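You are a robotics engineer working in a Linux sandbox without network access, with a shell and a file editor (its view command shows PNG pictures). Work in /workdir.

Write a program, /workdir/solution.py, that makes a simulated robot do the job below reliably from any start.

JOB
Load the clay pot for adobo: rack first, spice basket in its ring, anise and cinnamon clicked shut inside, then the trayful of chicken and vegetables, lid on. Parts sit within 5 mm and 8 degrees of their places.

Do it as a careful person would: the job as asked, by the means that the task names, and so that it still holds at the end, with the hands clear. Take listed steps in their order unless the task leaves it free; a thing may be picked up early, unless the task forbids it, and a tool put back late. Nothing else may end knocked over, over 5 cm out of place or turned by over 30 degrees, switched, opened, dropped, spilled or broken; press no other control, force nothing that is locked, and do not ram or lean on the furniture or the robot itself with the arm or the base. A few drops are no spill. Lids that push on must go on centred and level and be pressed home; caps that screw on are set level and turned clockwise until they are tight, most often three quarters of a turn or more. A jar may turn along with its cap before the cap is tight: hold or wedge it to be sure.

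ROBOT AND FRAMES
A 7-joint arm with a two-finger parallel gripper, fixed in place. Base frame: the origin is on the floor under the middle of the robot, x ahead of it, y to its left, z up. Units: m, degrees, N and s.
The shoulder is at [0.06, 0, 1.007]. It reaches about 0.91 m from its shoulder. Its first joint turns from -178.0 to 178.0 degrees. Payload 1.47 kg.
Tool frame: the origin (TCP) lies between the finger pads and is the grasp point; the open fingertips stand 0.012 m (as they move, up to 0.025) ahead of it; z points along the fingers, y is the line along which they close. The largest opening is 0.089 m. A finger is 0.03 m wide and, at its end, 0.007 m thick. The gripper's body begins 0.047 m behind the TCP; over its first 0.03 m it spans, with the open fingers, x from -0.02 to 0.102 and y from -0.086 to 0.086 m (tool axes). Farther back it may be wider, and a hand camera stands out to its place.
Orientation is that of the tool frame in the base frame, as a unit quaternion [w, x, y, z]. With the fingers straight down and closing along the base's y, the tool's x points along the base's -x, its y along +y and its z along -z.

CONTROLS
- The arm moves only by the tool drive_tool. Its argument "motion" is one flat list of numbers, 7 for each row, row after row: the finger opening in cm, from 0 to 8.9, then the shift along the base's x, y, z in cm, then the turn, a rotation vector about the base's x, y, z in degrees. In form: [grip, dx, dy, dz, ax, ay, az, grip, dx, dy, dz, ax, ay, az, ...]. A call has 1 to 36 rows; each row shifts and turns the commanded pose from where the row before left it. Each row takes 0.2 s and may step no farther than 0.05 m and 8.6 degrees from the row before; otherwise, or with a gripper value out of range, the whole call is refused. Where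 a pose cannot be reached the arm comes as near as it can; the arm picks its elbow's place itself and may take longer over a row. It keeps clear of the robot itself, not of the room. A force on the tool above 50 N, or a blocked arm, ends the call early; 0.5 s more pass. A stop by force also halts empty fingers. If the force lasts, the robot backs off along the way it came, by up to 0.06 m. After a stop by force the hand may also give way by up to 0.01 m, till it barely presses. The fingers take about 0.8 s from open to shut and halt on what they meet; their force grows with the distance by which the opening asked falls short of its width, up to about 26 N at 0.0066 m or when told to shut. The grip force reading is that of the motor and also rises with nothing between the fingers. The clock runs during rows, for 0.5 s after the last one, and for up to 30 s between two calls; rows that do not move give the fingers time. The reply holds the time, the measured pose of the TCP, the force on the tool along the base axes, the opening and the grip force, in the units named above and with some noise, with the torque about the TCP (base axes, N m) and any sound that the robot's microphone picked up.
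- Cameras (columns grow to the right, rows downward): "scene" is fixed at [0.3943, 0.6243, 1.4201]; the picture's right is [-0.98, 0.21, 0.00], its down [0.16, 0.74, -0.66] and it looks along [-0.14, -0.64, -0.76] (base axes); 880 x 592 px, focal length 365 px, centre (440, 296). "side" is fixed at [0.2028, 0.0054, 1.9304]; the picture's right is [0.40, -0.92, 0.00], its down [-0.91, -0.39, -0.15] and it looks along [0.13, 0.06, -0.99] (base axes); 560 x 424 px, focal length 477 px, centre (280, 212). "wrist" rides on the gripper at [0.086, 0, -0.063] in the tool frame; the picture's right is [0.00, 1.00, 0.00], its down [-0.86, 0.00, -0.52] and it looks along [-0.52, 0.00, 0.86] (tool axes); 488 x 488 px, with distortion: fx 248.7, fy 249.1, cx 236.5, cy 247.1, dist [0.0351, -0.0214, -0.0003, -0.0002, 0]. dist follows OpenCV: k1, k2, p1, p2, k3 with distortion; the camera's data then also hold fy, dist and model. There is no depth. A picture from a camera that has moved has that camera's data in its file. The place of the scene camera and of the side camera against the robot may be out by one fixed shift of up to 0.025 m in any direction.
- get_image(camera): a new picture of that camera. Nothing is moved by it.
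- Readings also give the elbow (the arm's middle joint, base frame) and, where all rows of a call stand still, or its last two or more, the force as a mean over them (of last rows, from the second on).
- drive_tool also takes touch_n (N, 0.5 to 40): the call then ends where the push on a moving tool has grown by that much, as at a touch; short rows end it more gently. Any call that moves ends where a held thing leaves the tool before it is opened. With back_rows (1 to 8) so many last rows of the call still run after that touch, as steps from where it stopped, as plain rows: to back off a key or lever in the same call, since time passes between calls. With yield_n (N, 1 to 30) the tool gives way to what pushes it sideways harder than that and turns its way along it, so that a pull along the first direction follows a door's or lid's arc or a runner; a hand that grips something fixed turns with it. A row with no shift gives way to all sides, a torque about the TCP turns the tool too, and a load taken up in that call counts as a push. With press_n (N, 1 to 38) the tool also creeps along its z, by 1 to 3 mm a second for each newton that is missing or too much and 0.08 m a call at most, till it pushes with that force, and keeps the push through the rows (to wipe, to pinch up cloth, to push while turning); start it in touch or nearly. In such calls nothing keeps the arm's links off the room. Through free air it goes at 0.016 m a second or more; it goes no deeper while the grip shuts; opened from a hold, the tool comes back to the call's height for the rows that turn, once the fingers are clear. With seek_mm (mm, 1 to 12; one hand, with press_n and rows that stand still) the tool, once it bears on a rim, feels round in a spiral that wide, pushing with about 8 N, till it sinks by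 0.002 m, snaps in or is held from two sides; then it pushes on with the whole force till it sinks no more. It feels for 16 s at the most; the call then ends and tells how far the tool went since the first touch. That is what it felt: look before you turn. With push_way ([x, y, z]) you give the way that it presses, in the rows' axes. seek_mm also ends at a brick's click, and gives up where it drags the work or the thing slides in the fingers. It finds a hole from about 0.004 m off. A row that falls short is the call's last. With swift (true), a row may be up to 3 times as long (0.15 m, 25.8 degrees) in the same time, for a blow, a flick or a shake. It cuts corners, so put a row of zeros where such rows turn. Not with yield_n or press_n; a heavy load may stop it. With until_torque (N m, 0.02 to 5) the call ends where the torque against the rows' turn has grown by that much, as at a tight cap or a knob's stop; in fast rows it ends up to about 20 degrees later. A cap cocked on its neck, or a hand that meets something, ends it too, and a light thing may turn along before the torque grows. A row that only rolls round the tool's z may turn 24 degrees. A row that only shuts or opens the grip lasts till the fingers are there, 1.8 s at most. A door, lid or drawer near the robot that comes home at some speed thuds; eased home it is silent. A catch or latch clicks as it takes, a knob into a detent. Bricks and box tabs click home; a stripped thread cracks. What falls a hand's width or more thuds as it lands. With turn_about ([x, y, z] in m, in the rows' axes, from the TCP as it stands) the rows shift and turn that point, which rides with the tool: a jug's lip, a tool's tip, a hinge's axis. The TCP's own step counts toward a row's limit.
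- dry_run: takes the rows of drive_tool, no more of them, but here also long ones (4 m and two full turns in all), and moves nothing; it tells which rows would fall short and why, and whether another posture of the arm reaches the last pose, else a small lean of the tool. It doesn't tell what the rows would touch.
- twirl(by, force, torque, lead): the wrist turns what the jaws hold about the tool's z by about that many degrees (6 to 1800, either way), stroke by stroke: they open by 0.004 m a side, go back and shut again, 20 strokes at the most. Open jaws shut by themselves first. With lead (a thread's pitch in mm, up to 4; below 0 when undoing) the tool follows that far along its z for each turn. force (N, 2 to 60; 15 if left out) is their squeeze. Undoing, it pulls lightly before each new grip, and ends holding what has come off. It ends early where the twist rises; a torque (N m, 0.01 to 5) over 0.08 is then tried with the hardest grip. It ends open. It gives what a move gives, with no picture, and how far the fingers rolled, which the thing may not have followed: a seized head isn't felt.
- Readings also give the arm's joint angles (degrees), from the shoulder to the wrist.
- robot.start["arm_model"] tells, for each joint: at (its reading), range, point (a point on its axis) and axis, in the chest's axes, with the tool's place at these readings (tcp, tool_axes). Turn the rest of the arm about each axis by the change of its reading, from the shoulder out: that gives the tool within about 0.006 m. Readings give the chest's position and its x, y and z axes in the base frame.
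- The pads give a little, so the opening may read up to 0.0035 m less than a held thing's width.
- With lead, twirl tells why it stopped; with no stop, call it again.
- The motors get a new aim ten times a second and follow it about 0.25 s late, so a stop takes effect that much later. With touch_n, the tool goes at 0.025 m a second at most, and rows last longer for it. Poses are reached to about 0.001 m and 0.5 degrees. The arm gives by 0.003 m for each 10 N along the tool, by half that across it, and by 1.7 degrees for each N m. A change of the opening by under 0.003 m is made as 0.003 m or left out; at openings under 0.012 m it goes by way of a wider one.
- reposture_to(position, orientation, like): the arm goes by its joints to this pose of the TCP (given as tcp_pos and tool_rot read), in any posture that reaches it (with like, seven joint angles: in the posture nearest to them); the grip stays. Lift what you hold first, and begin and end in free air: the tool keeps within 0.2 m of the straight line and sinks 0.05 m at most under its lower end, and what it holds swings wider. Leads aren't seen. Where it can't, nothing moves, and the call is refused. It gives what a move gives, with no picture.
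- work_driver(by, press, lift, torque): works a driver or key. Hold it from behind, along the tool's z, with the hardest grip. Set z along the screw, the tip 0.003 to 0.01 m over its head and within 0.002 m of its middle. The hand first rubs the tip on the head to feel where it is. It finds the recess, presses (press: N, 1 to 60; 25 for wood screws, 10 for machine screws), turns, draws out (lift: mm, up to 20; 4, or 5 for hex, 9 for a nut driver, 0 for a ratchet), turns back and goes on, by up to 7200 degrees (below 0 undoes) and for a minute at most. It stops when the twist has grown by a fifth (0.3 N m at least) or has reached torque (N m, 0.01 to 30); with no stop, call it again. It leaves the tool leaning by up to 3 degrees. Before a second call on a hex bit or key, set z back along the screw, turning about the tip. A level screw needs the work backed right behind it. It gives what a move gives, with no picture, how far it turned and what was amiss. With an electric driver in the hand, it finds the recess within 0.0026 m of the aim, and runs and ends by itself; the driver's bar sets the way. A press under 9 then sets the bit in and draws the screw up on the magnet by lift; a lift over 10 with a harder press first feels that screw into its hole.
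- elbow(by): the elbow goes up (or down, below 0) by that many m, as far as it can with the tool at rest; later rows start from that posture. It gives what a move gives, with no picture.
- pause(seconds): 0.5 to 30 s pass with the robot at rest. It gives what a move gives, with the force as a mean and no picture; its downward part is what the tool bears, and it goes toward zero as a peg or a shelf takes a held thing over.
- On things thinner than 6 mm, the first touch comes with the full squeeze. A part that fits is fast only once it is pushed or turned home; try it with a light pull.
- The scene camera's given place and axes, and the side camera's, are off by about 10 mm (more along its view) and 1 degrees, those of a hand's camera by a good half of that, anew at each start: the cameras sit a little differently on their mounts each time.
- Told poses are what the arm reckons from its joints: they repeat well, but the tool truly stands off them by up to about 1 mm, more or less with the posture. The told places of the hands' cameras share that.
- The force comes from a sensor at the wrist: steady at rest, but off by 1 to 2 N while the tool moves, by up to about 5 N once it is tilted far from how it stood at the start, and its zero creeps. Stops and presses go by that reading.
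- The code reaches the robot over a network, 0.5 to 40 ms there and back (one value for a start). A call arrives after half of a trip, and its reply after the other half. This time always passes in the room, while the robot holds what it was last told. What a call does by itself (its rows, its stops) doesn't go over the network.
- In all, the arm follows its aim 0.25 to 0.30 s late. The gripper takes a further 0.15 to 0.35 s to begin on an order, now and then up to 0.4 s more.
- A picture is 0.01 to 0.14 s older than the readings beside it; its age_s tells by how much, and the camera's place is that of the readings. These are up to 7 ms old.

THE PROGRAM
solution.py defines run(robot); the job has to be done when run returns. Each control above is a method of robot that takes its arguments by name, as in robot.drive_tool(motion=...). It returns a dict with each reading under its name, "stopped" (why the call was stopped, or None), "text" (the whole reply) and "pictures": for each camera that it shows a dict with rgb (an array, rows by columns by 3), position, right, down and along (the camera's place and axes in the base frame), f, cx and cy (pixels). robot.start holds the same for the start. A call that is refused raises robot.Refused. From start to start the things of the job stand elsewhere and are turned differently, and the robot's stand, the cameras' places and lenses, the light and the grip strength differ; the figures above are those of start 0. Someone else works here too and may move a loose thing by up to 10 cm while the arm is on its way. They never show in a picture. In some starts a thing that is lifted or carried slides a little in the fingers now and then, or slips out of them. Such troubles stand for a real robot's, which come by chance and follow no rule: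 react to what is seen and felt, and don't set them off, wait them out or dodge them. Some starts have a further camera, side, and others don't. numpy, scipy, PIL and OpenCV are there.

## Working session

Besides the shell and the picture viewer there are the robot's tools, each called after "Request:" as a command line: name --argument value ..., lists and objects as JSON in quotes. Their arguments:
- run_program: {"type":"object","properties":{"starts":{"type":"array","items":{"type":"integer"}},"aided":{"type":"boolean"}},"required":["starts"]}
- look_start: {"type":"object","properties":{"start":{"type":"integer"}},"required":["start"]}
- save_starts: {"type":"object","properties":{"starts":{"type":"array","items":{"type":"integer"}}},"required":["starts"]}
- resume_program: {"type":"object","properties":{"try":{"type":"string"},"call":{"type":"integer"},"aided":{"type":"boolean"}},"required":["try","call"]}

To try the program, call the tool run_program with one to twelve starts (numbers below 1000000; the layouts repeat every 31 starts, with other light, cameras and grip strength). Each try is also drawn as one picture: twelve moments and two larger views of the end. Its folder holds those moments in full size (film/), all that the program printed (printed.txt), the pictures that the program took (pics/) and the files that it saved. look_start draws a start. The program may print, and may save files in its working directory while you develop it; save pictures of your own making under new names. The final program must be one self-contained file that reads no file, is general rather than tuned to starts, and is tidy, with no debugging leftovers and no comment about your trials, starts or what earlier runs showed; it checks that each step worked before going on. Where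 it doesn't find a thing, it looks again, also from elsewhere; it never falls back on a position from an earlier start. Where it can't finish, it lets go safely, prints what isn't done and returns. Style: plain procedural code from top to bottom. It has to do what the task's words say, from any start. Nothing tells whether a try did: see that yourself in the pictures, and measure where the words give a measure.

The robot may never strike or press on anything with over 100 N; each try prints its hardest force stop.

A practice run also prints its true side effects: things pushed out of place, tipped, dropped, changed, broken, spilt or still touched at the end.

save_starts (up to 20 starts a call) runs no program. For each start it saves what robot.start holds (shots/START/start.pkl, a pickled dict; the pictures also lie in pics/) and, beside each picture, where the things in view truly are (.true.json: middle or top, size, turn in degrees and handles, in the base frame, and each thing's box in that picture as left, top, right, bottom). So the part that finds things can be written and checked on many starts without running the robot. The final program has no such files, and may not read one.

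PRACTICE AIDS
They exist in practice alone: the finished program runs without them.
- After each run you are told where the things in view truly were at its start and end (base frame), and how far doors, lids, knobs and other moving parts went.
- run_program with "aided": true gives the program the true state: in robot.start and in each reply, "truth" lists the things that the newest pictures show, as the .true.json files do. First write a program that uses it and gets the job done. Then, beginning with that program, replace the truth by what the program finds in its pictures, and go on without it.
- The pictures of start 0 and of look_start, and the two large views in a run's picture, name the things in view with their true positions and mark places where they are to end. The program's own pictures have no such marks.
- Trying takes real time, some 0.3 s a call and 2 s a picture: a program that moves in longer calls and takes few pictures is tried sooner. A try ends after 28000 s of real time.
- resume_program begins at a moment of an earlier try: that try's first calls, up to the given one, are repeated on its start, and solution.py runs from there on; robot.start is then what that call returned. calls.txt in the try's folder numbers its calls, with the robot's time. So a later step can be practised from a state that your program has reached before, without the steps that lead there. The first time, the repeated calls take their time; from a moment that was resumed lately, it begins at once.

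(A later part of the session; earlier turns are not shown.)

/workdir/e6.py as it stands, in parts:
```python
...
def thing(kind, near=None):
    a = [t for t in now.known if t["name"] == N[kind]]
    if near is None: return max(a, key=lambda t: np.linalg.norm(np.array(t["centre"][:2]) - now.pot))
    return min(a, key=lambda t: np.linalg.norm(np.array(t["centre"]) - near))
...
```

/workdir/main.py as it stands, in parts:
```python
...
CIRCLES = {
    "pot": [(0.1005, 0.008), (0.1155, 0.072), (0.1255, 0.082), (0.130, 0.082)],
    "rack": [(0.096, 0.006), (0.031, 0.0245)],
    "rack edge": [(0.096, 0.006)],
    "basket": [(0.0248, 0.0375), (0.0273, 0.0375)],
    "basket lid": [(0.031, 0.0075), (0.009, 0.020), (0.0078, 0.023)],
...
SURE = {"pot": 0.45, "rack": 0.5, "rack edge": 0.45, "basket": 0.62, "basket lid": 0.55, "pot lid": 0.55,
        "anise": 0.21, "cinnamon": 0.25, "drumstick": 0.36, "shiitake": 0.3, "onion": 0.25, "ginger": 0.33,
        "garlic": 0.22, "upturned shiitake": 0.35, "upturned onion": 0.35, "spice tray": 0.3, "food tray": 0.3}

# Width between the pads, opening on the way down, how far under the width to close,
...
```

```bash
cd /workdir && sed -n 380,760p main.py
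```

```text
    """Whether something is between the pads; a grip that has gone slack is taken up first."""
    if now.reply["width"] < now.opening + 0.0008:
        grip(now.opening - 0.003)
    return now.reply["width"] > now.opening + 0.0008


def swing(point, heading, lean):
    """Go by the joints, into a fresh posture, to a pose in free air or to the nearest that suits the arm."""
    for pull in (0, 0.02, -0.02, 0.04, -0.04, 0.07, -0.07, 0.1, -0.1, 0.15):
        place = point - pull * np.r_[unit(bearing(point)), 0]
        joints = posture(place, heading, lean)
        if joints is not None:
            x, y, z, w = Rotation.from_matrix(hand_axes(heading, lean)).as_quat().tolist()
            try:
                now.reply = now.robot.reposture_to(position=place.tolist(), orientation=[w, x, y, z],
                                                   like=joints.tolist())
            except now.robot.Refused:
                continue
            return move(place, heading, lean)
    return move(point, heading, lean)


def in_lane(point):
    """The nearest point that lies well in front of the card."""
    ahead = (point[:2] - now.card) @ unit(now.facing)
    return point - max(0, ahead + 0.10) * np.r_[unit(now.facing), 0]


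def travel(point, heading, lean, opening):
    """Bring the empty hand to a pose: straight if that is short and free, else along the lane."""
    rise_to(0.12)
    direct = apart(tcp(), point) < 0.15 and abs(wrap(heading - now.heading)) < 60 and all(
        crowding(*pose, max(opening, now.opening), None, rises=(0,)) < 25
        for pose in waypoints(point, heading, lean, 0.03))
    if not direct:
        rise_to(TRAVEL_LEVEL - 0.02)
        move(in_lane(at_level(tcp(), max(TRAVEL_LEVEL, tcp()[2] - TABLE))))
        if abs(wrap(bearing(point) - bearing(tcp()))) > 65:
            swing(at_level(SHOULDER + 0.36 * unit(now.facing), 0.22), now.facing, 0)
        swing(in_lane(at_level(point, max(TRAVEL_LEVEL, point[2] - TABLE))), heading, lean)
    if abs(opening - now.opening) > 0.003:
        grip(opening)
    if not move(point, heading, lean):
        raise Stuck("the hand met something on its way")


# ---------------------------------------------------------------- the wrist camera

def look():
    picture = now.robot.get_image(camera="wrist")["pictures"]["wrist"]
    lens = np.array([[picture["f"], 0, picture["cx"]], [0, picture["fy"], picture["cy"]], [0, 0, 1.0]])
    return Record(rgb=picture["rgb"], lens=lens, dist=np.array(picture["dist"], float),
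                  position=np.array(picture["position"]),
                  axes=np.array([picture["right"], picture["down"], picture["along"]]).T,
                  tcp=tcp(), tool=tool_axes(), width=now.reply["width"])


def camera_pose(view, mount):
    """The camera's true place and axes, given how it sits on its mount: a shift and a turn."""
    return view.position + view.axes @ mount[:3], view.axes @ spin(mount[3:])


def project(view, points, mount):
    position, axes = camera_pose(view, mount)
    seen = (points - position) @ axes
    flat = seen[..., :2] / np.maximum(seen[..., 2:], 1e-3)
    square = np.minimum((flat ** 2).sum(-1, keepdims=True), 2.5)
    return flat * (1 + view.dist[0] * square + view.dist[1] * square ** 2) * np.diag(view.lens)[:2] + view.lens[:2, 2]


def unhidden(view):
    """A mask of the pixels that the hand does not cover."""
    mask = np.ones(view.rgb.shape[:2], np.uint8)
    mask[-24:] = 0
    half, tip = view.width / 2, finger_tip(view.width)
    sections = [(0.016, half - 0.001, half + 0.009, tip + 0.001), (0.016, half - 0.001, half + 0.014, tip - 0.012),
                (0.016, half - 0.002, half + 0.018, tip - 0.045), (0.018, 0.004, 0.06 + 0.8 * half, -0.055)]
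    for side in (-1, 1):
        for pair in zip(sections, sections[1:]):
            corners = np.array([(way * x, side * y, z) for x, *ys, z in pair for y in ys for way in (-1, 1)])
            pixels = project(view, view.tcp + corners @ view.tool.T, now.mount)
            cv2.fillConvexPoly(mask, cv2.convexHull(pixels.round().astype(np.int32)), 0)
    return mask


def sample(view, points):
    """The picture's colours at a sheet of points, and which of them are in sight."""
    pixels = project(view, points, now.mount).astype(np.float32)
    image = cv2.remap(np.float32(view.rgb), pixels, None, cv2.INTER_CUBIC, borderMode=cv2.BORDER_REPLICATE)
    return np.maximum(image, 0), cv2.remap(unhidden(view), pixels, None, cv2.INTER_NEAREST) > 0


def fingertip_pixels(views, guesses):
    """Where the fingertips' front edges show: the fingers alone stay dark through all the views."""
    brightest = np.max([cv2.GaussianBlur(view.rgb.mean(2), (0, 0), 0.6) for view in views], axis=0)
    pixels = []
    for u, v in guesses.round().astype(int):
        patch = brightest[v - 32:v + 32, u - 32:u + 32]
        low, high = np.percentile(patch, 3), np.median(patch[:8])
        _, labels, stats, _ = cv2.connectedComponentsWithStats(np.uint8(patch <= low + 0.3 * (high - low)))
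        finger = labels == 1 + stats[1:, cv2.CC_STAT_AREA].argmax()
        row = np.argmax(finger.sum(1) >= 7)
        if not 4 <= row < len(patch) - 2:
            return None
        columns = np.flatnonzero(finger[row + 1])
        beyond = np.median(patch[row - 4:row - 2, columns])
        dark = np.clip((beyond - patch[row - 2:row + 2, columns]) / max(beyond - low, 1), 0, 1)
        pixels.append((u - 32 + columns.mean(), v - 30.5 + row - dark.mean(1).sum()))
    return np.array(pixels)


def calibrate(views):
    """Find how the camera sits on its mount from the fingertips and from the pot, seen from all sides."""
    play, sights = np.array([0.006] * 3 + [0.8] * 3 + [0.02] * 2), []
    tips = np.array([(0.015, side * (views[0].width / 2 + 0.004), finger_tip(views[0].width)) for side in (-1, 1)])
    tips = views[0].tcp + tips @ views[0].tool.T
    tip_pixels = fingertip_pixels(views, project(views[0], tips, np.zeros(6)))
    if tip_pixels is None:
        return False

    def misses(guess):
        mount, pot = guess[:6], at_level(now.pot + guess[6:], POT_MIDDLE)
        return np.concatenate([guess / play, 2 * (project(views[0], tips, mount) - tip_pixels).ravel(),
                               *(project(view, pot, mount) - pixel for view, pixel in sights)])

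    now.mount = least_squares(misses, np.zeros(8), x_scale=play).x[:6]
    for view in views:
        pot = match(view, "pot", now.pot, 0.03, 0, 0.001)
        if is_sure(pot) and apart(view.tcp, now.pot) < 0.1:
            sights.append((view, project(view, at_level(pot.at, POT_MIDDLE), now.mount)))
    fit = least_squares(misses, np.zeros(8), x_scale=play, loss="soft_l1", f_scale=2).x
    now.mount, now.pot = fit[:6], now.pot + fit[6:]
    return len(sights) >= 4


def textured_points(views):
    """Points in the room at which the lines of sight to a feature in two views meet."""
    sift, features, points = cv2.SIFT_create(contrastThreshold=0.015), [], [np.zeros((0, 3))]
    for view in views:
        keys, codes = sift.detectAndCompute(cv2.cvtColor(view.rgb, cv2.COLOR_RGB2GRAY), unhidden(view))
        if len(keys) > 1:
            flat = cv2.undistortPoints(np.array([[key.pt] for key in keys]), view.lens, view.dist)[:, 0]
            place, axes = camera_pose(view, now.mount)
            features.append((place, np.c_[flat, np.ones(len(keys))] @ axes.T, codes))
    for (place_a, lines_a, codes_a), (place_b, lines_b, codes_b) in combinations(features, 2):
        hits = [best for best, runner_up in cv2.BFMatcher().knnMatch(codes_a, codes_b, k=2)
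                if best.distance < 0.8 * runner_up.distance]
        a, b = lines_a[[hit.queryIdx for hit in hits]], lines_b[[hit.trainIdx for hit in hits]]
        normal = np.cross(a, b)
        size = np.linalg.norm(normal, axis=1) + 1e-9
        depth = (np.cross(place_b - place_a, b) * normal).sum(1) / size ** 2
        points.append((place_a + depth[:, None] * a)[np.abs(normal @ (place_b - place_a)) < 0.002 * size])
    return np.vstack(points)


# ---------------------------------------------------------------- finding things in a picture

def square_grid(half, pixel):
    steps = np.arange(-round(half / pixel), round(half / pixel) + 1) * pixel
    return np.dstack(np.meshgrid(steps, steps))


def top_view(view, grid, level, pixel):
    """The picture laid flat on a level: colours, what is in sight, and the run of its edges."""
    image, seen = sample(view, np.dstack([grid, np.full(grid.shape[:2], TABLE + level)]))
    grain = max(1, (view.position[2] - TABLE - level) / view.lens[0, 0] / pixel)
    smooth = cv2.GaussianBlur(np.sqrt(image + 4), (0, 0), 0.8 * grain)
    dx, dy = (cv2.Sobel(smooth, cv2.CV_32F, *order) * grain / 8 for order in ((1, 0), (0, 1)))
    xx, yy, xy = (dx * dx).mean(2), (dy * dy).mean(2), (dx * dy).mean(2)
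    weight = seen / (xx + yy + 0.08 ** 2)
    return image, seen, ((xx - yy) * weight, 2 * xy * weight)


def mean_under(values, weights, factor=1):
    kernel = np.float32(factor * weights / weights.sum())
    return cv2.filter2D(np.float32(values), -1, kernel, borderType=cv2.BORDER_CONSTANT)


def edge_match(edges, seen, distance):
    """For each place, how well the edges follow an outline that is given by its distances in pixels."""
    band = np.exp(-0.5 * (distance / 1.2) ** 2)
    ny, nx = np.gradient(distance)
    score = mean_under(edges[0], band, nx * nx - ny * ny) + mean_under(edges[1], band, 2 * nx * ny)
    return score / np.maximum(mean_under(seen, band), 0.5)


def colour_match(image, seen, kind, pixel):
    logs = np.log(cv2.GaussianBlur(image, (0, 0), 1.2) * 200 / now.white + 2)
    green = logs[..., 1]
    around = cv2.medianBlur(np.uint8(40 * np.where(seen, green, np.median(green))), 2 * round(0.04 / pixel) + 1) / 40
    tones = np.dstack([logs[..., 0] - green, logs[..., 2] - green, green - around])
    return seen * np.max([np.exp(-0.5 * (((tones - mean) / spread) ** 2).sum(2)) for mean, spread in COLOURS[kind]], 0)


def circle_scores(view, kind, grid, stencil, level, pixel):
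    scores = []
    for radius, height in CIRCLES[kind]:
        _, seen, edges = top_view(view, grid, level + height, pixel)
        scores.append(np.maximum(edge_match(edges, seen, (np.linalg.norm(stencil, axis=2) - radius) / pixel), 0.02))
    return [np.prod(scores, axis=0) ** (1 / len(scores))]


def outline_scores(view, kind, grid, stencil, level, pixel, turns):
    discs, breadth, height = OUTLINES[kind]
    image, seen, edges = top_view(view, grid, level + height, pixel)
    colour = colour_match(image, seen, kind, pixel)
    scores = []
    for turn in turns:
        distance = star_distance(stencil, turn) if kind == "anise" else outline_distance(stencil, discs, breadth, turn)
        distance = distance / pixel
        inside, outside = distance < 0, (distance > 1) & (distance < 6)
        filled = mean_under(colour, inside) / np.maximum(mean_under(seen, inside), 0.8)
        scores.append(filled * (0.25 + edge_match(edges, seen, distance)) * (1 - 0.7 * mean_under(colour, outside)))
    return scores


def extent(kind):
    breadth = OUTLINES[kind][1] if kind in OUTLINES else 0
    return max(np.hypot(place, breadth) + radius for place, radius in discs_of(kind))


def match(view, kind, centre, reach, level, pixel, turns=(0,), others=()):
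    """The best match for a kind within reach of a point and away from the other things."""
    stencil = square_grid(extent(kind) + 7 * pixel, pixel)
    grid = centre[:2] + square_grid(reach + max(extent(kind) + 7 * pixel, 0.05), pixel)
    if kind in CIRCLES:
        scores = np.array(circle_scores(view, kind, grid, stencil, level, pixel))
    else:
        scores = np.array(outline_scores(view, kind, grid, stencil, level, pixel, turns))
    scores *= apart(grid, centre) <= reach
    for other in others:
        scores *= distance_from(grid, other) > 0.004
    layer, row, column = np.unravel_index(scores.argmax(), scores.shape)
    near = np.s_[max(row - 3, 0):row + 4, max(column - 3, 0):column + 4]
    weight = np.maximum(scores[layer][near] - 0.9 * scores.max(), 1e-9)
    return Record(kind=kind, at=np.tensordot(weight, grid[near], 2) / weight.sum(), turn=turns[layer],
                  level=level, score=scores.max())


def find(view, kind, centre, reach, others=()):
    """Search coarsely for a standing thing, then measure it on the level that it stands on."""
    pixel, turns = 0.001 if extent(kind) < 0.06 else 0.002, np.arange(0, PERIODS.get(kind, 1), 9)
    coarse = pixel if reach < 0.2 else 2 * pixel
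    rough = match(view, kind, centre, reach, level_under(kind, centre), coarse, turns, others)
    turns = rough.turn + np.arange(-8, 9) if kind in PERIODS else (0,)
    return match(view, kind, rough.at, 10 * pixel, level_under(kind, rough.at),
                 pixel / 2 if kind in CIRCLES else pixel, turns, others)


def best_of(matches):
    return max(matches, key=lambda found: found.score)


def is_sure(found):
    return found.score >= SURE[found.kind]


def update(thing, view, centre, reaches):
    """Look for a thing in ever wider circles round a point and note where it is; true if it was seen."""
    others = [other for other in now.things if other is not thing and other.at is not None
              and not (other.done and other.kind in CIRCLES) and not {thing.kind, other.kind} <= set(SPICES)]
    kinds = [kind for kind in (thing.kind, thing.fallen and "upturned " + thing.kind) if kind in SURE]
    for reach in reaches:
        found = best_of(find(view, kind, centre, reach, others) for kind in kinds)
        if is_sure(found) and room_gaps(at_level(found.at, 0)) > 0:
            thing.at, thing.turn, thing.level = found.at, found.turn, found.level
            return True
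    return False


# ---------------------------------------------------------------- surveying the table

def find_card(views):
    """Fit the leaning card to the textured points; its paper gives the white of this light."""
    points = textured_points(views)
    level = points[:, 2] - TABLE
    points = points[(level > 0.01) & (level < CARD_HEIGHT) & (apart(points, now.pot) < 0.45)]
    fits = []
    for facing in np.arange(0, 360, 0.5):
        feet = points[:, :2] @ unit(facing) - CARD_SLOPE * (points[:, 2] - TABLE)
        support = np.exp(-0.5 * ((feet - feet[:, None]) / 0.003) ** 2).sum(0)
        fits += [(support.max(), facing, feet[support.argmax()])] if len(feet) else []
    support, now.facing, foot = max(fits, default=(0, 0, 0))
    if support < 15:
        return False
    ahead, left = unit(now.facing), unit(now.facing + 90)
    middle = now.pot + (foot - now.pot @ ahead) * ahead
    along, level = np.meshgrid(np.arange(-0.35, 0.351, 0.002), np.arange(0.01, 0.2, 0.004))
    face = np.dstack([middle + along[..., None] * left + CARD_SLOPE * level[..., None] * ahead, TABLE + level])
    samples = [sample(view, face) for view in views]
    steps = sum((np.clip(np.log(image[:, 4:, 2] + 5) - np.log(image[:, :-4, 2] + 5), -0.3, 0.3)
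                 * seen[:, 4:] * seen[:, :-4]).sum(0) for image, seen in samples)
    span = round(2 * CARD_HALF_WIDTH / 0.002)
    shift = along[0, 2 + np.argmax(steps[:-span] - steps[span:])] + CARD_HALF_WIDTH
    now.card = middle + shift * left
    paper = np.vstack([image[seen & (np.abs(along - shift) < 0.2)] for image, seen in samples])
    now.white = np.median(paper[paper.sum(1) > np.percentile(paper.sum(1), 60)], axis=0)
    return True


def find_anywhere(views, kind):
    return best_of(find(view, kind, view.position[:2], 0.5) for view in views)


def survey():
    """Look over the table from above, calibrate the camera round the pot, and find the large things."""
    high, low = [], []
    for bearings, turns in (((55, 15, -25), (0, -100, 100, 150, 40)), ((-45, -5, 35, 75), (-50, 70, -140, 20, -20))):
        for heading in bearings:
            swing(at_level(SHOULDER + 0.46 * unit(heading), 0.39), heading, 31)
            high.append(look())
        pot = find_anywhere(high, "pot")
        if not is_sure(pot):
            continue
        now.pot = pot.at
        for turn, lean, back, level in zip(turns, (15, 10, 10, 0, 30), (0.04, 0.03, 0.03, 0.01, 0),
                                           (0.22, 0.19, 0.19, 0.19, 0.24)):
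            heading = bearing(now.pot) + turn
            swing(at_level(now.pot - back * unit(heading), level), heading, lean)
            low.append(look())
        if calibrate(high + low) and find_card(high + low):
            break
    else:
        raise Stuck("the pot and its card were not found")
    now.trays = [tray for tray in (find_anywhere(high, kind) for kind in TRAY_LOADS) if is_sure(tray)]
    for thing in (first("rack"), first("pot lid")):
        found = find_anywhere(high, thing.kind)
        if is_sure(found):
            thing.at = found.at
    for tray in now.trays:
        take_stock(tray)


def check_pot(view):
    """Measure the pot again; what lies in it goes with it if it has been shifted."""
    pot = find(view, "pot", now.pot, 0.12)
    if is_sure(pot):
        for thing in now.things:
            if thing.done and apart(pot.at, now.pot) > 0.005:
                thing.at = thing.at + pot.at - now.pot
        now.pot = pot.at
    return is_sure(pot)


def look_at(point, distance, turn=0):
    """Take a picture of a point, from as near straight above as the arm and the room allow."""
    options = []
    for heading in bearing(point) + np.arange(-140, 141, 20):
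        for lean in range(0, 56, 6):
            axes = hand_axes(heading, lean)
            place = at_level(point, 0.01) - axes @ [0.086 - 0.34 * distance, 0, 0.94 * distance - 0.063]
            cost = abs(lean - 18) + 0.2 * abs(wrap(heading - bearing(point) - turn))
            options.append((cost + 10 * crowding(place, heading, lean, WIDE_OPEN, None, rises=(0,)), place, heading, lean))
    travel(*cheapest(options), WIDE_OPEN)
    return look()


def take_stock(tray):
    """Note where each thing on a tray lies."""
    view = look_at(tray.at, 0.3)
    again = find(view, tray.kind, tray.at, 0.12)
    if is_sure(again):
        tray.at, tray.turn = again.at, again.turn
    stock = [thing for kind in TRAY_LOADS[tray.kind] for thing in now.things if thing.kind == kind and not thing.done]
    for thing in stock:
        thing.at = None
    for thing in stock:
        update(thing, view, tray.at, (0.11, 0.16) if thing.kind == "ginger" else (0.16,))


def seek(thing, last):
    """Look for a thing where it was last, from two sides, and then all over the table."""
    spots = [now.card + ahead * unit(now.facing) + along * unit(now.facing + 90)
             for ahead in (-0.16, 0.04) for along in (-0.5, -0.3, 0.3, 0.5)] + [now.pot]
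    spots.sort(key=lambda spot: apart(spot, last))
    for spot, turn in [(last, 0), (last, 70)] + [(spot, 0) for spot in spots]:
        view = look_at(spot, 0.24 + extent(thing.kind), turn)
        if update(thing, view, spot, (0.06, 0.19)):
            return
    raise Stuck(f"the {thing.kind} was not found")
```

```bash
cd /workdir && sed -n 760,1100p main.py; cat harness.py; cat mk.sh sm.sh
```

```text
def relocate(thing):
    """Find a thing that is not where it was expected; its whole tray may have been shifted."""
    last, thing.at = now.pot if thing.at is None else thing.at, None
    for tray in now.trays:
        if thing.kind in TRAY_LOADS[tray.kind]:
            take_stock(tray)
    if thing.at is None:
        seek(thing, last)


# ---------------------------------------------------------------- picking up

def pad_offset(heading, lean, width, bite):
    """From the TCP to the middle of the pads' lowest part, at the height of the lower fingertip corner."""
    x, back = np.meshgrid(np.linspace(-0.015, 0.015, 13), np.linspace(0, 0.03, 13))
    pad = np.c_[x.ravel(), np.zeros(x.size), finger_tip(width) - back.ravel()] @ hand_axes(heading, lean).T
    low = pad[:, 2].min()
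    return np.r_[pad[pad[:, 2] < low + bite, :2].mean(0), low]


def grasp_point(thing, heading, lean):
    width, _, _, tip, bite, place = GRASPS[thing.kind]
    return at_level(thing.at + place * unit(thing.turn), thing.level + tip) - pad_offset(heading, lean, width, bite)


def plan_grasp(thing, failed):
    """The pose in which to close on a thing; headings that have failed are shunned."""
    if is_long(thing):
        headings = [(thing.turn + way + skew, 0.04 * skew ** 2) for way in (0, 180) for skew in range(-24, 25, 8)]
    else:
        headings = [(bearing(thing.at) + turn, 0) for turn in range(-150, 151, 10)]
    options = []
    for heading, cost in headings:
        cost += 0.02 * abs(wrap(heading - (now.heading if apart(tcp(), thing.at) < 0.1 else bearing(thing.at))))
        cost += sum(max(0, 30 - abs(wrap(2 * (heading - bad)) / 2)) for bad in failed)
        for lean in range(0, 52, 3):
            point = grasp_point(thing, heading, lean)
            wrist = point - 0.247 * hand_axes(heading, lean)[:, 2]
            if apart(wrist, SHOULDER) < 0.73:
                options.append((cost + lean + crowding(point, heading, lean, GRASPS[thing.kind][1], thing),
                                point, heading, lean))
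    return cheapest(options)


def approach(thing, failed):
    """Bring the open fingers round a thing, looking on the way; false if it has moved or they touch down early."""
    width, opening = GRASPS[thing.kind][:2]
    point, heading, lean = plan_grasp(thing, failed)
    planned, turn = thing.at, thing.turn
    travel(point + 0.10 * UP, heading, lean, opening)
    for rise in (0.04, 0):
        if not update(thing, look(), thing.at, (0.015,)):
            relocate(thing)
            return False
        if apart(thing.at, planned) > 0.008 or is_long(thing) and abs(wrap(2 * (thing.turn - turn))) > 24:
            return False
        point, unloaded = grasp_point(thing, heading, lean), now.reply["force"][2]
        free = move(point + rise * UP, step=0.03 if rise else 0.004, **({} if rise else {"touch_n": 4}))
        if tcp()[2] > point[2] + rise + 0.003:
            failed.append(heading)
            return False
    push = now.reply["force"][2] - unloaded
    if push > 1 or not free:
        # The fingertips come forward as they close, and would drag what they stand on.
        move(tcp() + (0.0003 * push + finger_tip(width) - finger_tip(opening)) * UP)
    return True


def close_on(thing):
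    """Close no harder than the thing needs; true if something of its width is between the pads."""
    width, _, squeeze = GRASPS[thing.kind][:3]
    grip(width - squeeze)
    while now.reply["width"] - now.opening < min(squeeze, 0.006) - 0.0012 and now.opening > max(0, width - 0.012):
        grip(now.opening - 0.003)
    return holding() and abs(now.reply["width"] - width) < (0.004 if thing.kind in CIRCLES else 0.011)


def pick_up(thing):
    failed = []
    for _ in range(7):
        if not approach(thing, failed):
            continue
        if close_on(thing):
            now.held, now.taken_from = thing, (tcp(), now.heading, now.lean)
            now.in_hand = (at_level(thing.at, thing.level) - tcp()) @ tool_axes() * [1, 0, 1]
            return
        failed.append(now.heading)
        grip(GRASPS[thing.kind][1])
    raise Stuck(f"the {thing.kind} could not be picked up")


# ---------------------------------------------------------------- setting down

def held_foot():
    return tcp() + tool_axes() @ now.in_hand


def tcp_for(foot, heading):
    return foot - hand_axes(heading, now.lean) @ now.in_hand


def shift(foot, heading=None, **options):
    """Bring the held thing's foot to a point; true if it got there and is still held."""
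    heading = now.heading if heading is None else heading
    return move(tcp_for(foot, heading), heading, now.lean, **options) and holding()


def carry(spot, heading):
    """Lift the held thing clear of the pot's rim and bring it along the lane to a spot."""
    return (shift(at_level(held_foot(), CARRY_LEVEL)) and shift(in_lane(held_foot()))
            and shift(in_lane(at_level(spot, CARRY_LEVEL)), heading) and shift(at_level(spot, CARRY_LEVEL)))


def measure_in_hand(view):
    """See where a round part now sits in the fingers; false if it does not show level there."""
    foot, kind = held_foot(), now.held.kind
    pixel = 0.0005 if extent(kind) < 0.06 else 0.001
    matches = [match(view, kind, foot, 0.02, foot[2] - TABLE - sag, pixel) for sag in np.arange(-0.002, 0.012, 0.001)]
    found = max(matches, key=lambda found: found.score - 10 * abs(TABLE + found.level - foot[2]))
    if found.score < 0.65 * SURE[kind]:
        return False
    now.in_hand = (at_level(found.at, found.level) - tcp()) @ tool_axes()
    return True


def spot_for(thing, view=None):
    """Where a thing belongs: by the pot, or by the rack's ring, which is nudged toward the pot's middle."""
    if thing.kind not in TRAY_LOADS["spice tray"]:
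        return now.pot + thing.radius * unit(now.facing + thing.round)
    rack = first("rack")
    if view is not None:
        found = match(view, "rack edge", rack.at, 0.008, POT_FLOOR, 0.001)
        rack.at = found.at if is_sure(found) else rack.at
    return rack.at + (now.pot - rack.at) * min(0.5, 0.0012 / (apart(now.pot, rack.at) + 1e-9))


def choose_spot(piece):
    """Move a piece's place round the pot as far as it takes to lie clear of what is in there."""
    loaded = [other for other in now.things if other.done and other.kind in FOOD]

    def cost(turn):
        way = now.facing + piece.round + turn
        discs = [(now.pot + piece.radius * unit(way) + place * unit(way + 90), radius)
                 for place, radius in discs_of(piece.kind)]
        return 0.0002 * abs(turn) ** 0.8 + sum(
            max(0, *(radius - distance_from(centre, other) for centre, radius in discs)) for other in loaded)

    piece.round += min(range(-180, 180, 3), key=cost)


def plan_release(thing):
    """The heading and the level of the foot at which the fingers have room to let go."""
    if thing.kind in FOOD:
        choose_spot(thing)
    spot, level = spot_for(thing), LEVELS[thing.kind][2]
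    headings = [(heading, 0.02 * abs(wrap(heading - now.heading))) for heading in bearing(spot) + np.arange(-160, 161, 10)]
    if thing.kind == "drumstick":
        along_wall = now.facing + thing.round + 90 + 180 * (abs(wrap(now.taken_from[1] - thing.turn)) > 90)
        headings = [(along_wall + skew, abs(skew)) for skew in range(-36, 37, 6)]
    options = []
    for heading, turning in headings:
        for drop in np.arange(0, 0.04, 0.004) if thing.kind in FOOD else (0,):
            point = tcp_for(at_level(spot, level + drop), heading)
            cost = crowding(point, heading, now.lean, now.reply["width"] + 0.01, thing)
            options.append((turning + min(cost, 90) + 1000 * drop, point, heading, now.lean))
    point, heading, lean = cheapest(options)
    return heading, (point + hand_axes(heading, lean) @ now.in_hand)[2] - TABLE


def press_down(force, **options):
    send(still(5), press_n=force, push_way=[0, 0, -1], **options)


def seat(thing, spot, level):
    """Lower the held thing by touch; true if it has gone home."""
    if thing.kind not in CIRCLES:
        shift(at_level(spot, level), step=0.003, touch_n=4)
        return holding() and held_foot()[2] - TABLE < level + (0.012 if thing.kind in SPICES else 0.025)
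    now.heard = ""
    touched = not shift(at_level(spot, level - 0.006), step=0.002, touch_n=4)
    if not (touched and holding()):
        return False
    if held_foot()[2] - TABLE > level + 0.003 and thing.kind != "rack":
        press_down(10, seek_mm=5)
    if thing.kind == "basket lid":
        for force in (18, 28):
            if "snap" not in now.heard and holding():
                press_down(force)
        if "snap" in now.heard and shift(at_level(held_foot(), level + 0.001)):
            # Held by its lid, the basket takes the rack along to the very middle of the pot.
            shift(at_level(now.pot, level + 0.001))
            shift(at_level(now.pot, level - 0.006), step=0.002, touch_n=3)
        return "snap" in now.heard
    return holding() and held_foot()[2] - TABLE < level + 0.003


def let_go(clearance):
    """Open by a little and rise clear."""
    now.held.at = held_foot()[:2]
    now.held = None
    grip(max(now.reply["width"], now.opening) + clearance)
    rise_to(0.15)


def put_back():
    """Set the held thing down where it was taken from."""
    point, heading, lean = now.taken_from
    foot = point + hand_axes(heading, lean) @ now.in_hand
    if carry(foot, heading) and shift(foot + 0.02 * UP):
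        shift(foot - 0.015 * UP, step=0.003, touch_n=3)
    let_go(0.016)


def put_in(thing):
    """Carry the held thing to its place in the pot and let go; false if it ends anywhere else."""
    heading, level = plan_release(thing)
    going = carry(spot_for(thing), heading)
    for _ in range(3):
        for next_level in (max(LEVELS[thing.kind][1], level + 0.008), None):
            if going:
                view = look()
                if next_level and thing.kind not in ("rack", "pot lid"):
                    check_pot(view)
                spot = spot_for(thing, view)
                going = thing.kind not in CIRCLES or measure_in_hand(view)
            if going:
                going = shift(np.r_[spot, held_foot()[2]])
            if going and next_level:
                going = shift(at_level(spot, next_level), touch_n=5)
        if going and seat(thing, spot, level):
            let_go(0.016 if thing.kind in CIRCLES else 0.005 if thing.kind == "cinnamon" else 0.008)
            return True
        going = going and holding() and shift(at_level(held_foot(), CARRY_LEVEL))
    if holding():
        put_back()
    else:
        let_go(0.03)
    return False


def is_in_place(thing):
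    """Look into the pot, twice if need be, and tell whether the thing lies where it belongs."""
    for turn in (None, 0, 80):
        if turn is None:
            move(at_level(thing.at - 0.05 * unit(now.heading), 0.17))
            view = look()
        else:
            view = look_at(now.pot, 0.3, turn)
        if thing.kind != "pot lid":
            check_pot(view)
        spot = spot_for(thing, view)
        found = find(view, thing.kind, spot, 0.012 if thing.kind in (*CIRCLES, *SPICES) else 0.03)
        if found.score > (1 if thing.kind in CIRCLES else 0.7) * SURE[thing.kind]:
            thing.at, thing.turn, thing.level = found.at, found.turn, found.level
            return apart(found.at, spot) < (0.004 if thing.kind in CIRCLES else 0.04)
    return False


def lies_loose_in_place(thing):
    """Whether a piece that has just been found lies on the rack, or a spice in the basket."""
    if thing.kind in SPICES:
        return apart(thing.at, first("basket").at) < 0.02
    return thing.kind in FOOD and apart(thing.at, now.pot) < 0.1


def load(thing):
    """Do one step of the card, and do it again if the thing does not end in its place."""
    if thing.at is None:
        relocate(thing)
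    for _ in range(5):
        if lies_loose_in_place(thing):
            return
        pick_up(thing)
        if put_in(thing) and is_in_place(thing):
            return
        thing.fallen = True
        check_pot(look_at(now.pot, 0.33))
        seek(thing, thing.at)
    raise Stuck(f"the {thing.kind} would not go into its place")


# ---------------------------------------------------------------- the job

def run(robot):
    now.robot, now.reply, now.opening, now.heard = robot, robot.start, WIDE_OPEN, ""
    now.heading, now.lean = attitude()
    now.mount, now.held, now.trays = np.zeros(6), None, []
    now.things = [Record(kind=kind, radius=radius, round=degrees, at=None, turn=0, level=0, fallen=False, done=False)
                  for kind, radius, degrees in STEPS]
    try:
        survey()
        for thing in now.things:
            load(thing)
            thing.done = True
    except (Stuck, robot.Refused) as trouble:
        if now.held is not None:
            put_back()
        print(f"Stopped: {trouble}. Not done:", ", ".join(thing.kind for thing in now.things if not thing.done))
    rise_to(0.22)


# ======== development harness (not part of the final program)
import pickle as _pk, time as _tm, traceback as _tb
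_F = open("notes.txt", "w"); _LOG = []; _D = [0]; _TR = {}
_N = {"rack": "braising rack", "rack edge": "braising rack", "basket": "spice basket", "anise": "large star anise", "cinnamon": "thick cinnamon quill", "basket lid": "spice basket lid",
      "drumstick": "plump drumstick", "shiitake": "large shiitake cap", "onion": "red onion half", "ginger": "ginger chunk", "garlic": "small garlic head", "pot lid": "clay pot lid", "pot": "clay pot", "upturned onion": "red onion half", "upturned shiitake": "large shiitake cap", "spice tray": "white tray", "food tray": "yellow tray"}
def _p(*a): print(" " * _D[0] + " ".join(str(x) for x in a), file=_F, flush=True)
def _s(x):
    if isinstance(x, Record):
        if hasattr(x, "rgb"): return "view%d" % x.n
        return "<%s %s%s%s>" % (x.kind, None if x.at is None else np.round(x.at, 4), " %d" % x.turn if x.turn else "", " s%.2f" % x.score if hasattr(x, "score") else "")
    if isinstance(x, np.ndarray): return str(np.round(x, 4)) if x.size < 8 else "arr"
    if isinstance(x, (float, np.floating)): return "%.4g" % x
    if isinstance(x, (tuple, list)): return "(" + ",".join(_s(y) for y in x[:5]) + ")" if len(x) < 7 else "(..)"
    return str(x)
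def _err(f):
    T = [t for t in _TR.get("last", []) if t["name"] == _N[f.kind]]
    if not T: return ""
    t = min(T, key=lambda t: apart(np.array(t["centre"]), f.at))
    return "err %s dz %.0f tilt %s" % (np.round(1000 * (f.at - t["centre"][:2]), 1), 1000 * (TABLE + f.level - t["foot_top_z"][0]), t["tilt"])
class _Robot:
    def __init__(s, r): s.r = r; s.start = r.start; s.Refused = r.Refused
    def __getattr__(s, n):
        def call(**k):
            if n == "drive_tool" and _TR.get("drop") and len(k["motion"]) >= 7 * 8:
                _TR["drop"] = False; m = k["motion"]; cut = 7 * max(1, int(_RNG.uniform(0.05, 1.0) * (len(m) // 7 - 2)))
                x = s.r.drive_tool(motion=m[:cut] + [min(8.9, m[0] + 2.5), 0, 0, 0, 0, 0, 0] * 4 + [m[0], 0, 0, 0, 0, 0, 0] * 5)
                x = dict(x); x["stopped"] = "INJECTED DROP at %s" % x["tcp_pos"]
            else: x = getattr(s.r, n)(**k)
            if n == "get_image": _TR["last"] = x.get("truth", [])
            if x.get("heard"): _p("HEARD", x["heard"])
            if x["stopped"] and "changed by as much" not in x["stopped"]: _p("STOP", x["stopped"][:230])
            return x
        return call
def _wrap(name, enter):
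    f = globals()[name]
    def g(*a, **k):
        if enter: _p(name.upper(), *[_s(x) for x in a]); _D[0] += 1
        try: r = f(*a, **k)
        finally:
            if enter: _D[0] -= 1
        if name == "look":
            r.n = len(_LOG); e = dict(vars(r)); e["rgb"] = cv2.imencode(".png", r.rgb)[1]; e["truth"] = _TR.get("last"); e["tag"] = " ".join(x.name for x in _tb.extract_stack()[:-1] if x.name not in ("g", "run", "_run", "load", "<module>") and "solution" in x.filename)
            e["things"] = [dict(vars(t)) for t in now.things]; e["held"] = now.held and now.held.kind; e["in_hand"] = getattr(now, "in_hand", None); _LOG.append(e)
            old = _TR.setdefault("old", {})
            for t in e["truth"] or []:
                if t["centre"][2] < 1.3 and t["name"] not in ("plump drumstick", "large shiitake cap"):
                    o = old.get(t["name"])
                    if o and np.linalg.norm(np.subtract(o, t["centre"])) > 0.008 and t["name"] != _TR.get("busy"): _p("MOVED", t["name"], o, t["centre"])
                    old[t["name"]] = t["centre"]
            if now.held:
                _TR["busy"] = _N[now.held.kind]
                T = [t for t in e["truth"] or [] if t["name"] == _N[now.held.kind]]
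                if T:
                    t = min(T, key=lambda t: np.linalg.norm(tcp() - t["centre"])); _p("view%d" % r.n, "HELD off", np.round(1000 * (np.r_[t["centre"][:2], t["foot_top_z"][0]] - held_foot()) @ hand_axes(now.heading, 0) * [1, 1, -1]), "tilt", t["tilt"])
        elif name == "move": x = now.reply; _p("move", *[_s(v) for v in a], k or "", "off", np.round(1000 * (tcp() - a[0]), 1), "F", x["force"], "w", x["width"], np.round(x["joint angles"]).astype(int), x["t"], "" if r else "STOPPED")
        elif name == "find": _p("find", _s(a[0]), _s(a[3]), _s(r), _err(r))
        elif name == "measure_in_hand": _p("in_hand", r, np.round(1000 * now.in_hand, 1), _err(Record(kind=now.held.kind, at=held_foot()[:2], level=held_foot()[2] - TABLE)))
        elif name == "spot_for":
            if len(a) > 1: _p("spot", _s(r), _err(Record(kind="rack" if a[0].kind in TRAY_LOADS["spice tray"] else "pot", at=r, level=0)))
        elif name == "press_down": _p("press", a, k, now.reply["text"].split("\n")[0], "foot %.4f" % (held_foot()[2] - TABLE), [l for l in now.reply["text"].split("\n") if "seek" in l or "felt" in l or "press" in l])
        elif name == "seat": _p("=> seat", r, "foot %.4f" % (held_foot()[2] - TABLE))
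        elif name == "calibrate": _p("mount", np.round(now.mount * [1e3, 1e3, 1e3, 1, 1, 1], 1), r, _err(Record(kind="pot", at=now.pot, level=0)))
        elif name == "find_card": _p("card", r, _s(now.card), now.facing, now.white, [(t["centre"], t["yaw"]) for t in _TR.get("last", []) if t["name"] == "leaflet"][:1])
        elif r is not None: _p("=>", name, *([] if enter else [_s(x) for x in a]), _s(r))
        return r
    globals()[name] = g
for _n in ("load", "relocate", "approach", "put_in", "seek", "take_stock", "put_back", "is_in_place", "seat"): _wrap(_n, True)
for _n in ("look", "move", "find", "grip", "close_on", "plan_grasp", "plan_release", "measure_in_hand", "spot_for", "press_down", "calibrate", "find_card"): _wrap(_n, False)
_RNG = np.random.default_rng(); _carry = carry
def carry(spot, heading):
    k = now.held.kind
    if k in _DROP and not getattr(now.held, "dropped", 0) and _RNG.random() < _DROP[k]:
        now.held.dropped = 1
        if not shift(at_level(held_foot(), CARRY_LEVEL)): return False
        _TR["drop"] = True
    try: return _carry(spot, heading)
    finally: _TR["drop"] = False
_run = run
def run(robot):
    t = _tm.process_time()
    try: _run(_Robot(robot))
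    finally:
        _p("cpu %.0f" % (_tm.process_time() - t))
        _pk.dump(dict(views=_LOG, now={k: v for k, v in vars(now).items() if k in ("mount", "white", "card", "facing", "pot", "trays")}, start={k: v for k, v in robot.start.items() if k != "pictures"}), open("log.pkl", "wb"))
#!/bin/bash
( cat main.py; echo "_DROP = ${1:-{\}}"; cat harness.py ) > solution.py; python3 -m py_compile solution.py
#!/bin/bash
# summary of a run's notes: only the unusual lines
for d in "$@"; do echo "== $d"; grep -E "^mount|^card|^LOAD|False|SEEK|STOP |MOVED|PUT_BACK|HEARD|^cpu|press" runs/$d/notes.txt | python3 -c "
import sys,re
out=[]
for l in sys.stdin:
    l=l.strip()
    if l.startswith('LOAD'): out.append('|'+l.split('<')[1].split(' [')[0].split(' None')[0]); continue
    if l.startswith('MOVED'):
        z=float(l.split(',')[-1].strip(' ]'))
        if z>0.82: continue
    if l.startswith('card'): l=l[:40]
    out.append(l[:130]+';')
print(' '.join(out))"; cat runs/$d/printed.txt | tail -n 3 | cut -c1-300; done
```

```bash
cd /workdir && python3 - <<'E'
s=open('main.py').read()
s=s.replace('''        "anise": 0.21, "cinnamon": 0.25, "drumstick": 0.36, "shiitake": 0.3, "onion": 0.25, "ginger": 0.33,
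        "garlic": 0.22, "upturned shiitake": 0.35, "upturned onion": 0.35, "spice tray": 0.3, "food tray": 0.3}
''','''        "anise": 0.21, "cinnamon": 0.35, "drumstick": 0.36, "shiitake": 0.35, "onion": 0.25, "ginger": 0.33,
        "garlic": 0.28, "upturned shiitake": 0.42, "upturned onion": 0.3, "spice tray": 0.3, "food tray": 0.3}

# A loose thing that has just been set down in the shade of the pot need only show faintly.
FAINT = 0.15
''')
s=s.replace('''if found.score > (1 if thing.kind in CIRCLES else 0.7) * SURE[thing.kind]:''','''if found.score > (SURE[thing.kind] if thing.kind in CIRCLES else FAINT):''')
open('main.py','w').write(s)
E
./mk.sh '{}'; cat ev.py | head -60; ls runs | tail -30
```

```text
from nl import *
import nl
from main import *
def evaluate(kind, runs, name=None, step=1, reach=0.19, show=False):
    Tt=[];Ff=[]
    for r in runs:
        V=nl.load(r)
        for v in V[8::step]:
            if v.held: continue
            nl.things(v)
            T=[t for t in v.truth if t['name']==NAMES[name or kind]]
            closed=kind in SPICES and first('basket lid').done
            for t in T:
                c=np.array(t['centre']); uv=project(v,c,now.mount)
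                if closed or not(30<uv[0]<460 and 30<uv[1]<280) or np.linalg.norm(c[:2]-v.position[:2])>0.13: continue
                f=find(v,kind,c[:2],0.012); Tt.append((round(float(f.score),2),r[4:],v.n,round(t['foot_top_z'][0]-TABLE,3),round(1e3*float(np.linalg.norm(f.at-c[:2])))))
            if 'look_at' in v.tag:
                others=[o for o in now.things if o.kind!=(name or kind) and o.at is not None and not(o.done and o.kind in CIRCLES)]+[Record(kind='garlic',at=np.array(t['centre'][:2]),turn=0) for t in T]
                f=find(v,kind,v.position[:2],reach,others)
                if room_gaps(at_level(f.at,0))>0: Ff.append((round(float(f.score),2),r[4:],v.n,f.at.round(2).tolist()))
    Tt.sort();Ff.sort(reverse=True)
    print(kind,'true n',len(Tt),'median',Tt[len(Tt)//2][0] if Tt else None,Tt[:9]); print('   false n',len(Ff),Ff[:6])
    return Tt,Ff
006_start0
007_start0
008_start0
009_start1
009_start16
009_start20
009_start5
010_start1
011_start1
011_start16
011_start2
011_start3
011_start4
011_start6
011_start7
011_start8
012_start9
013_start10
013_start11
013_start8
013_start9
014_start12
014_start13
014_start14
015_start15
015_start17
015_start18
015_start19
015_start21
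015_start22
```

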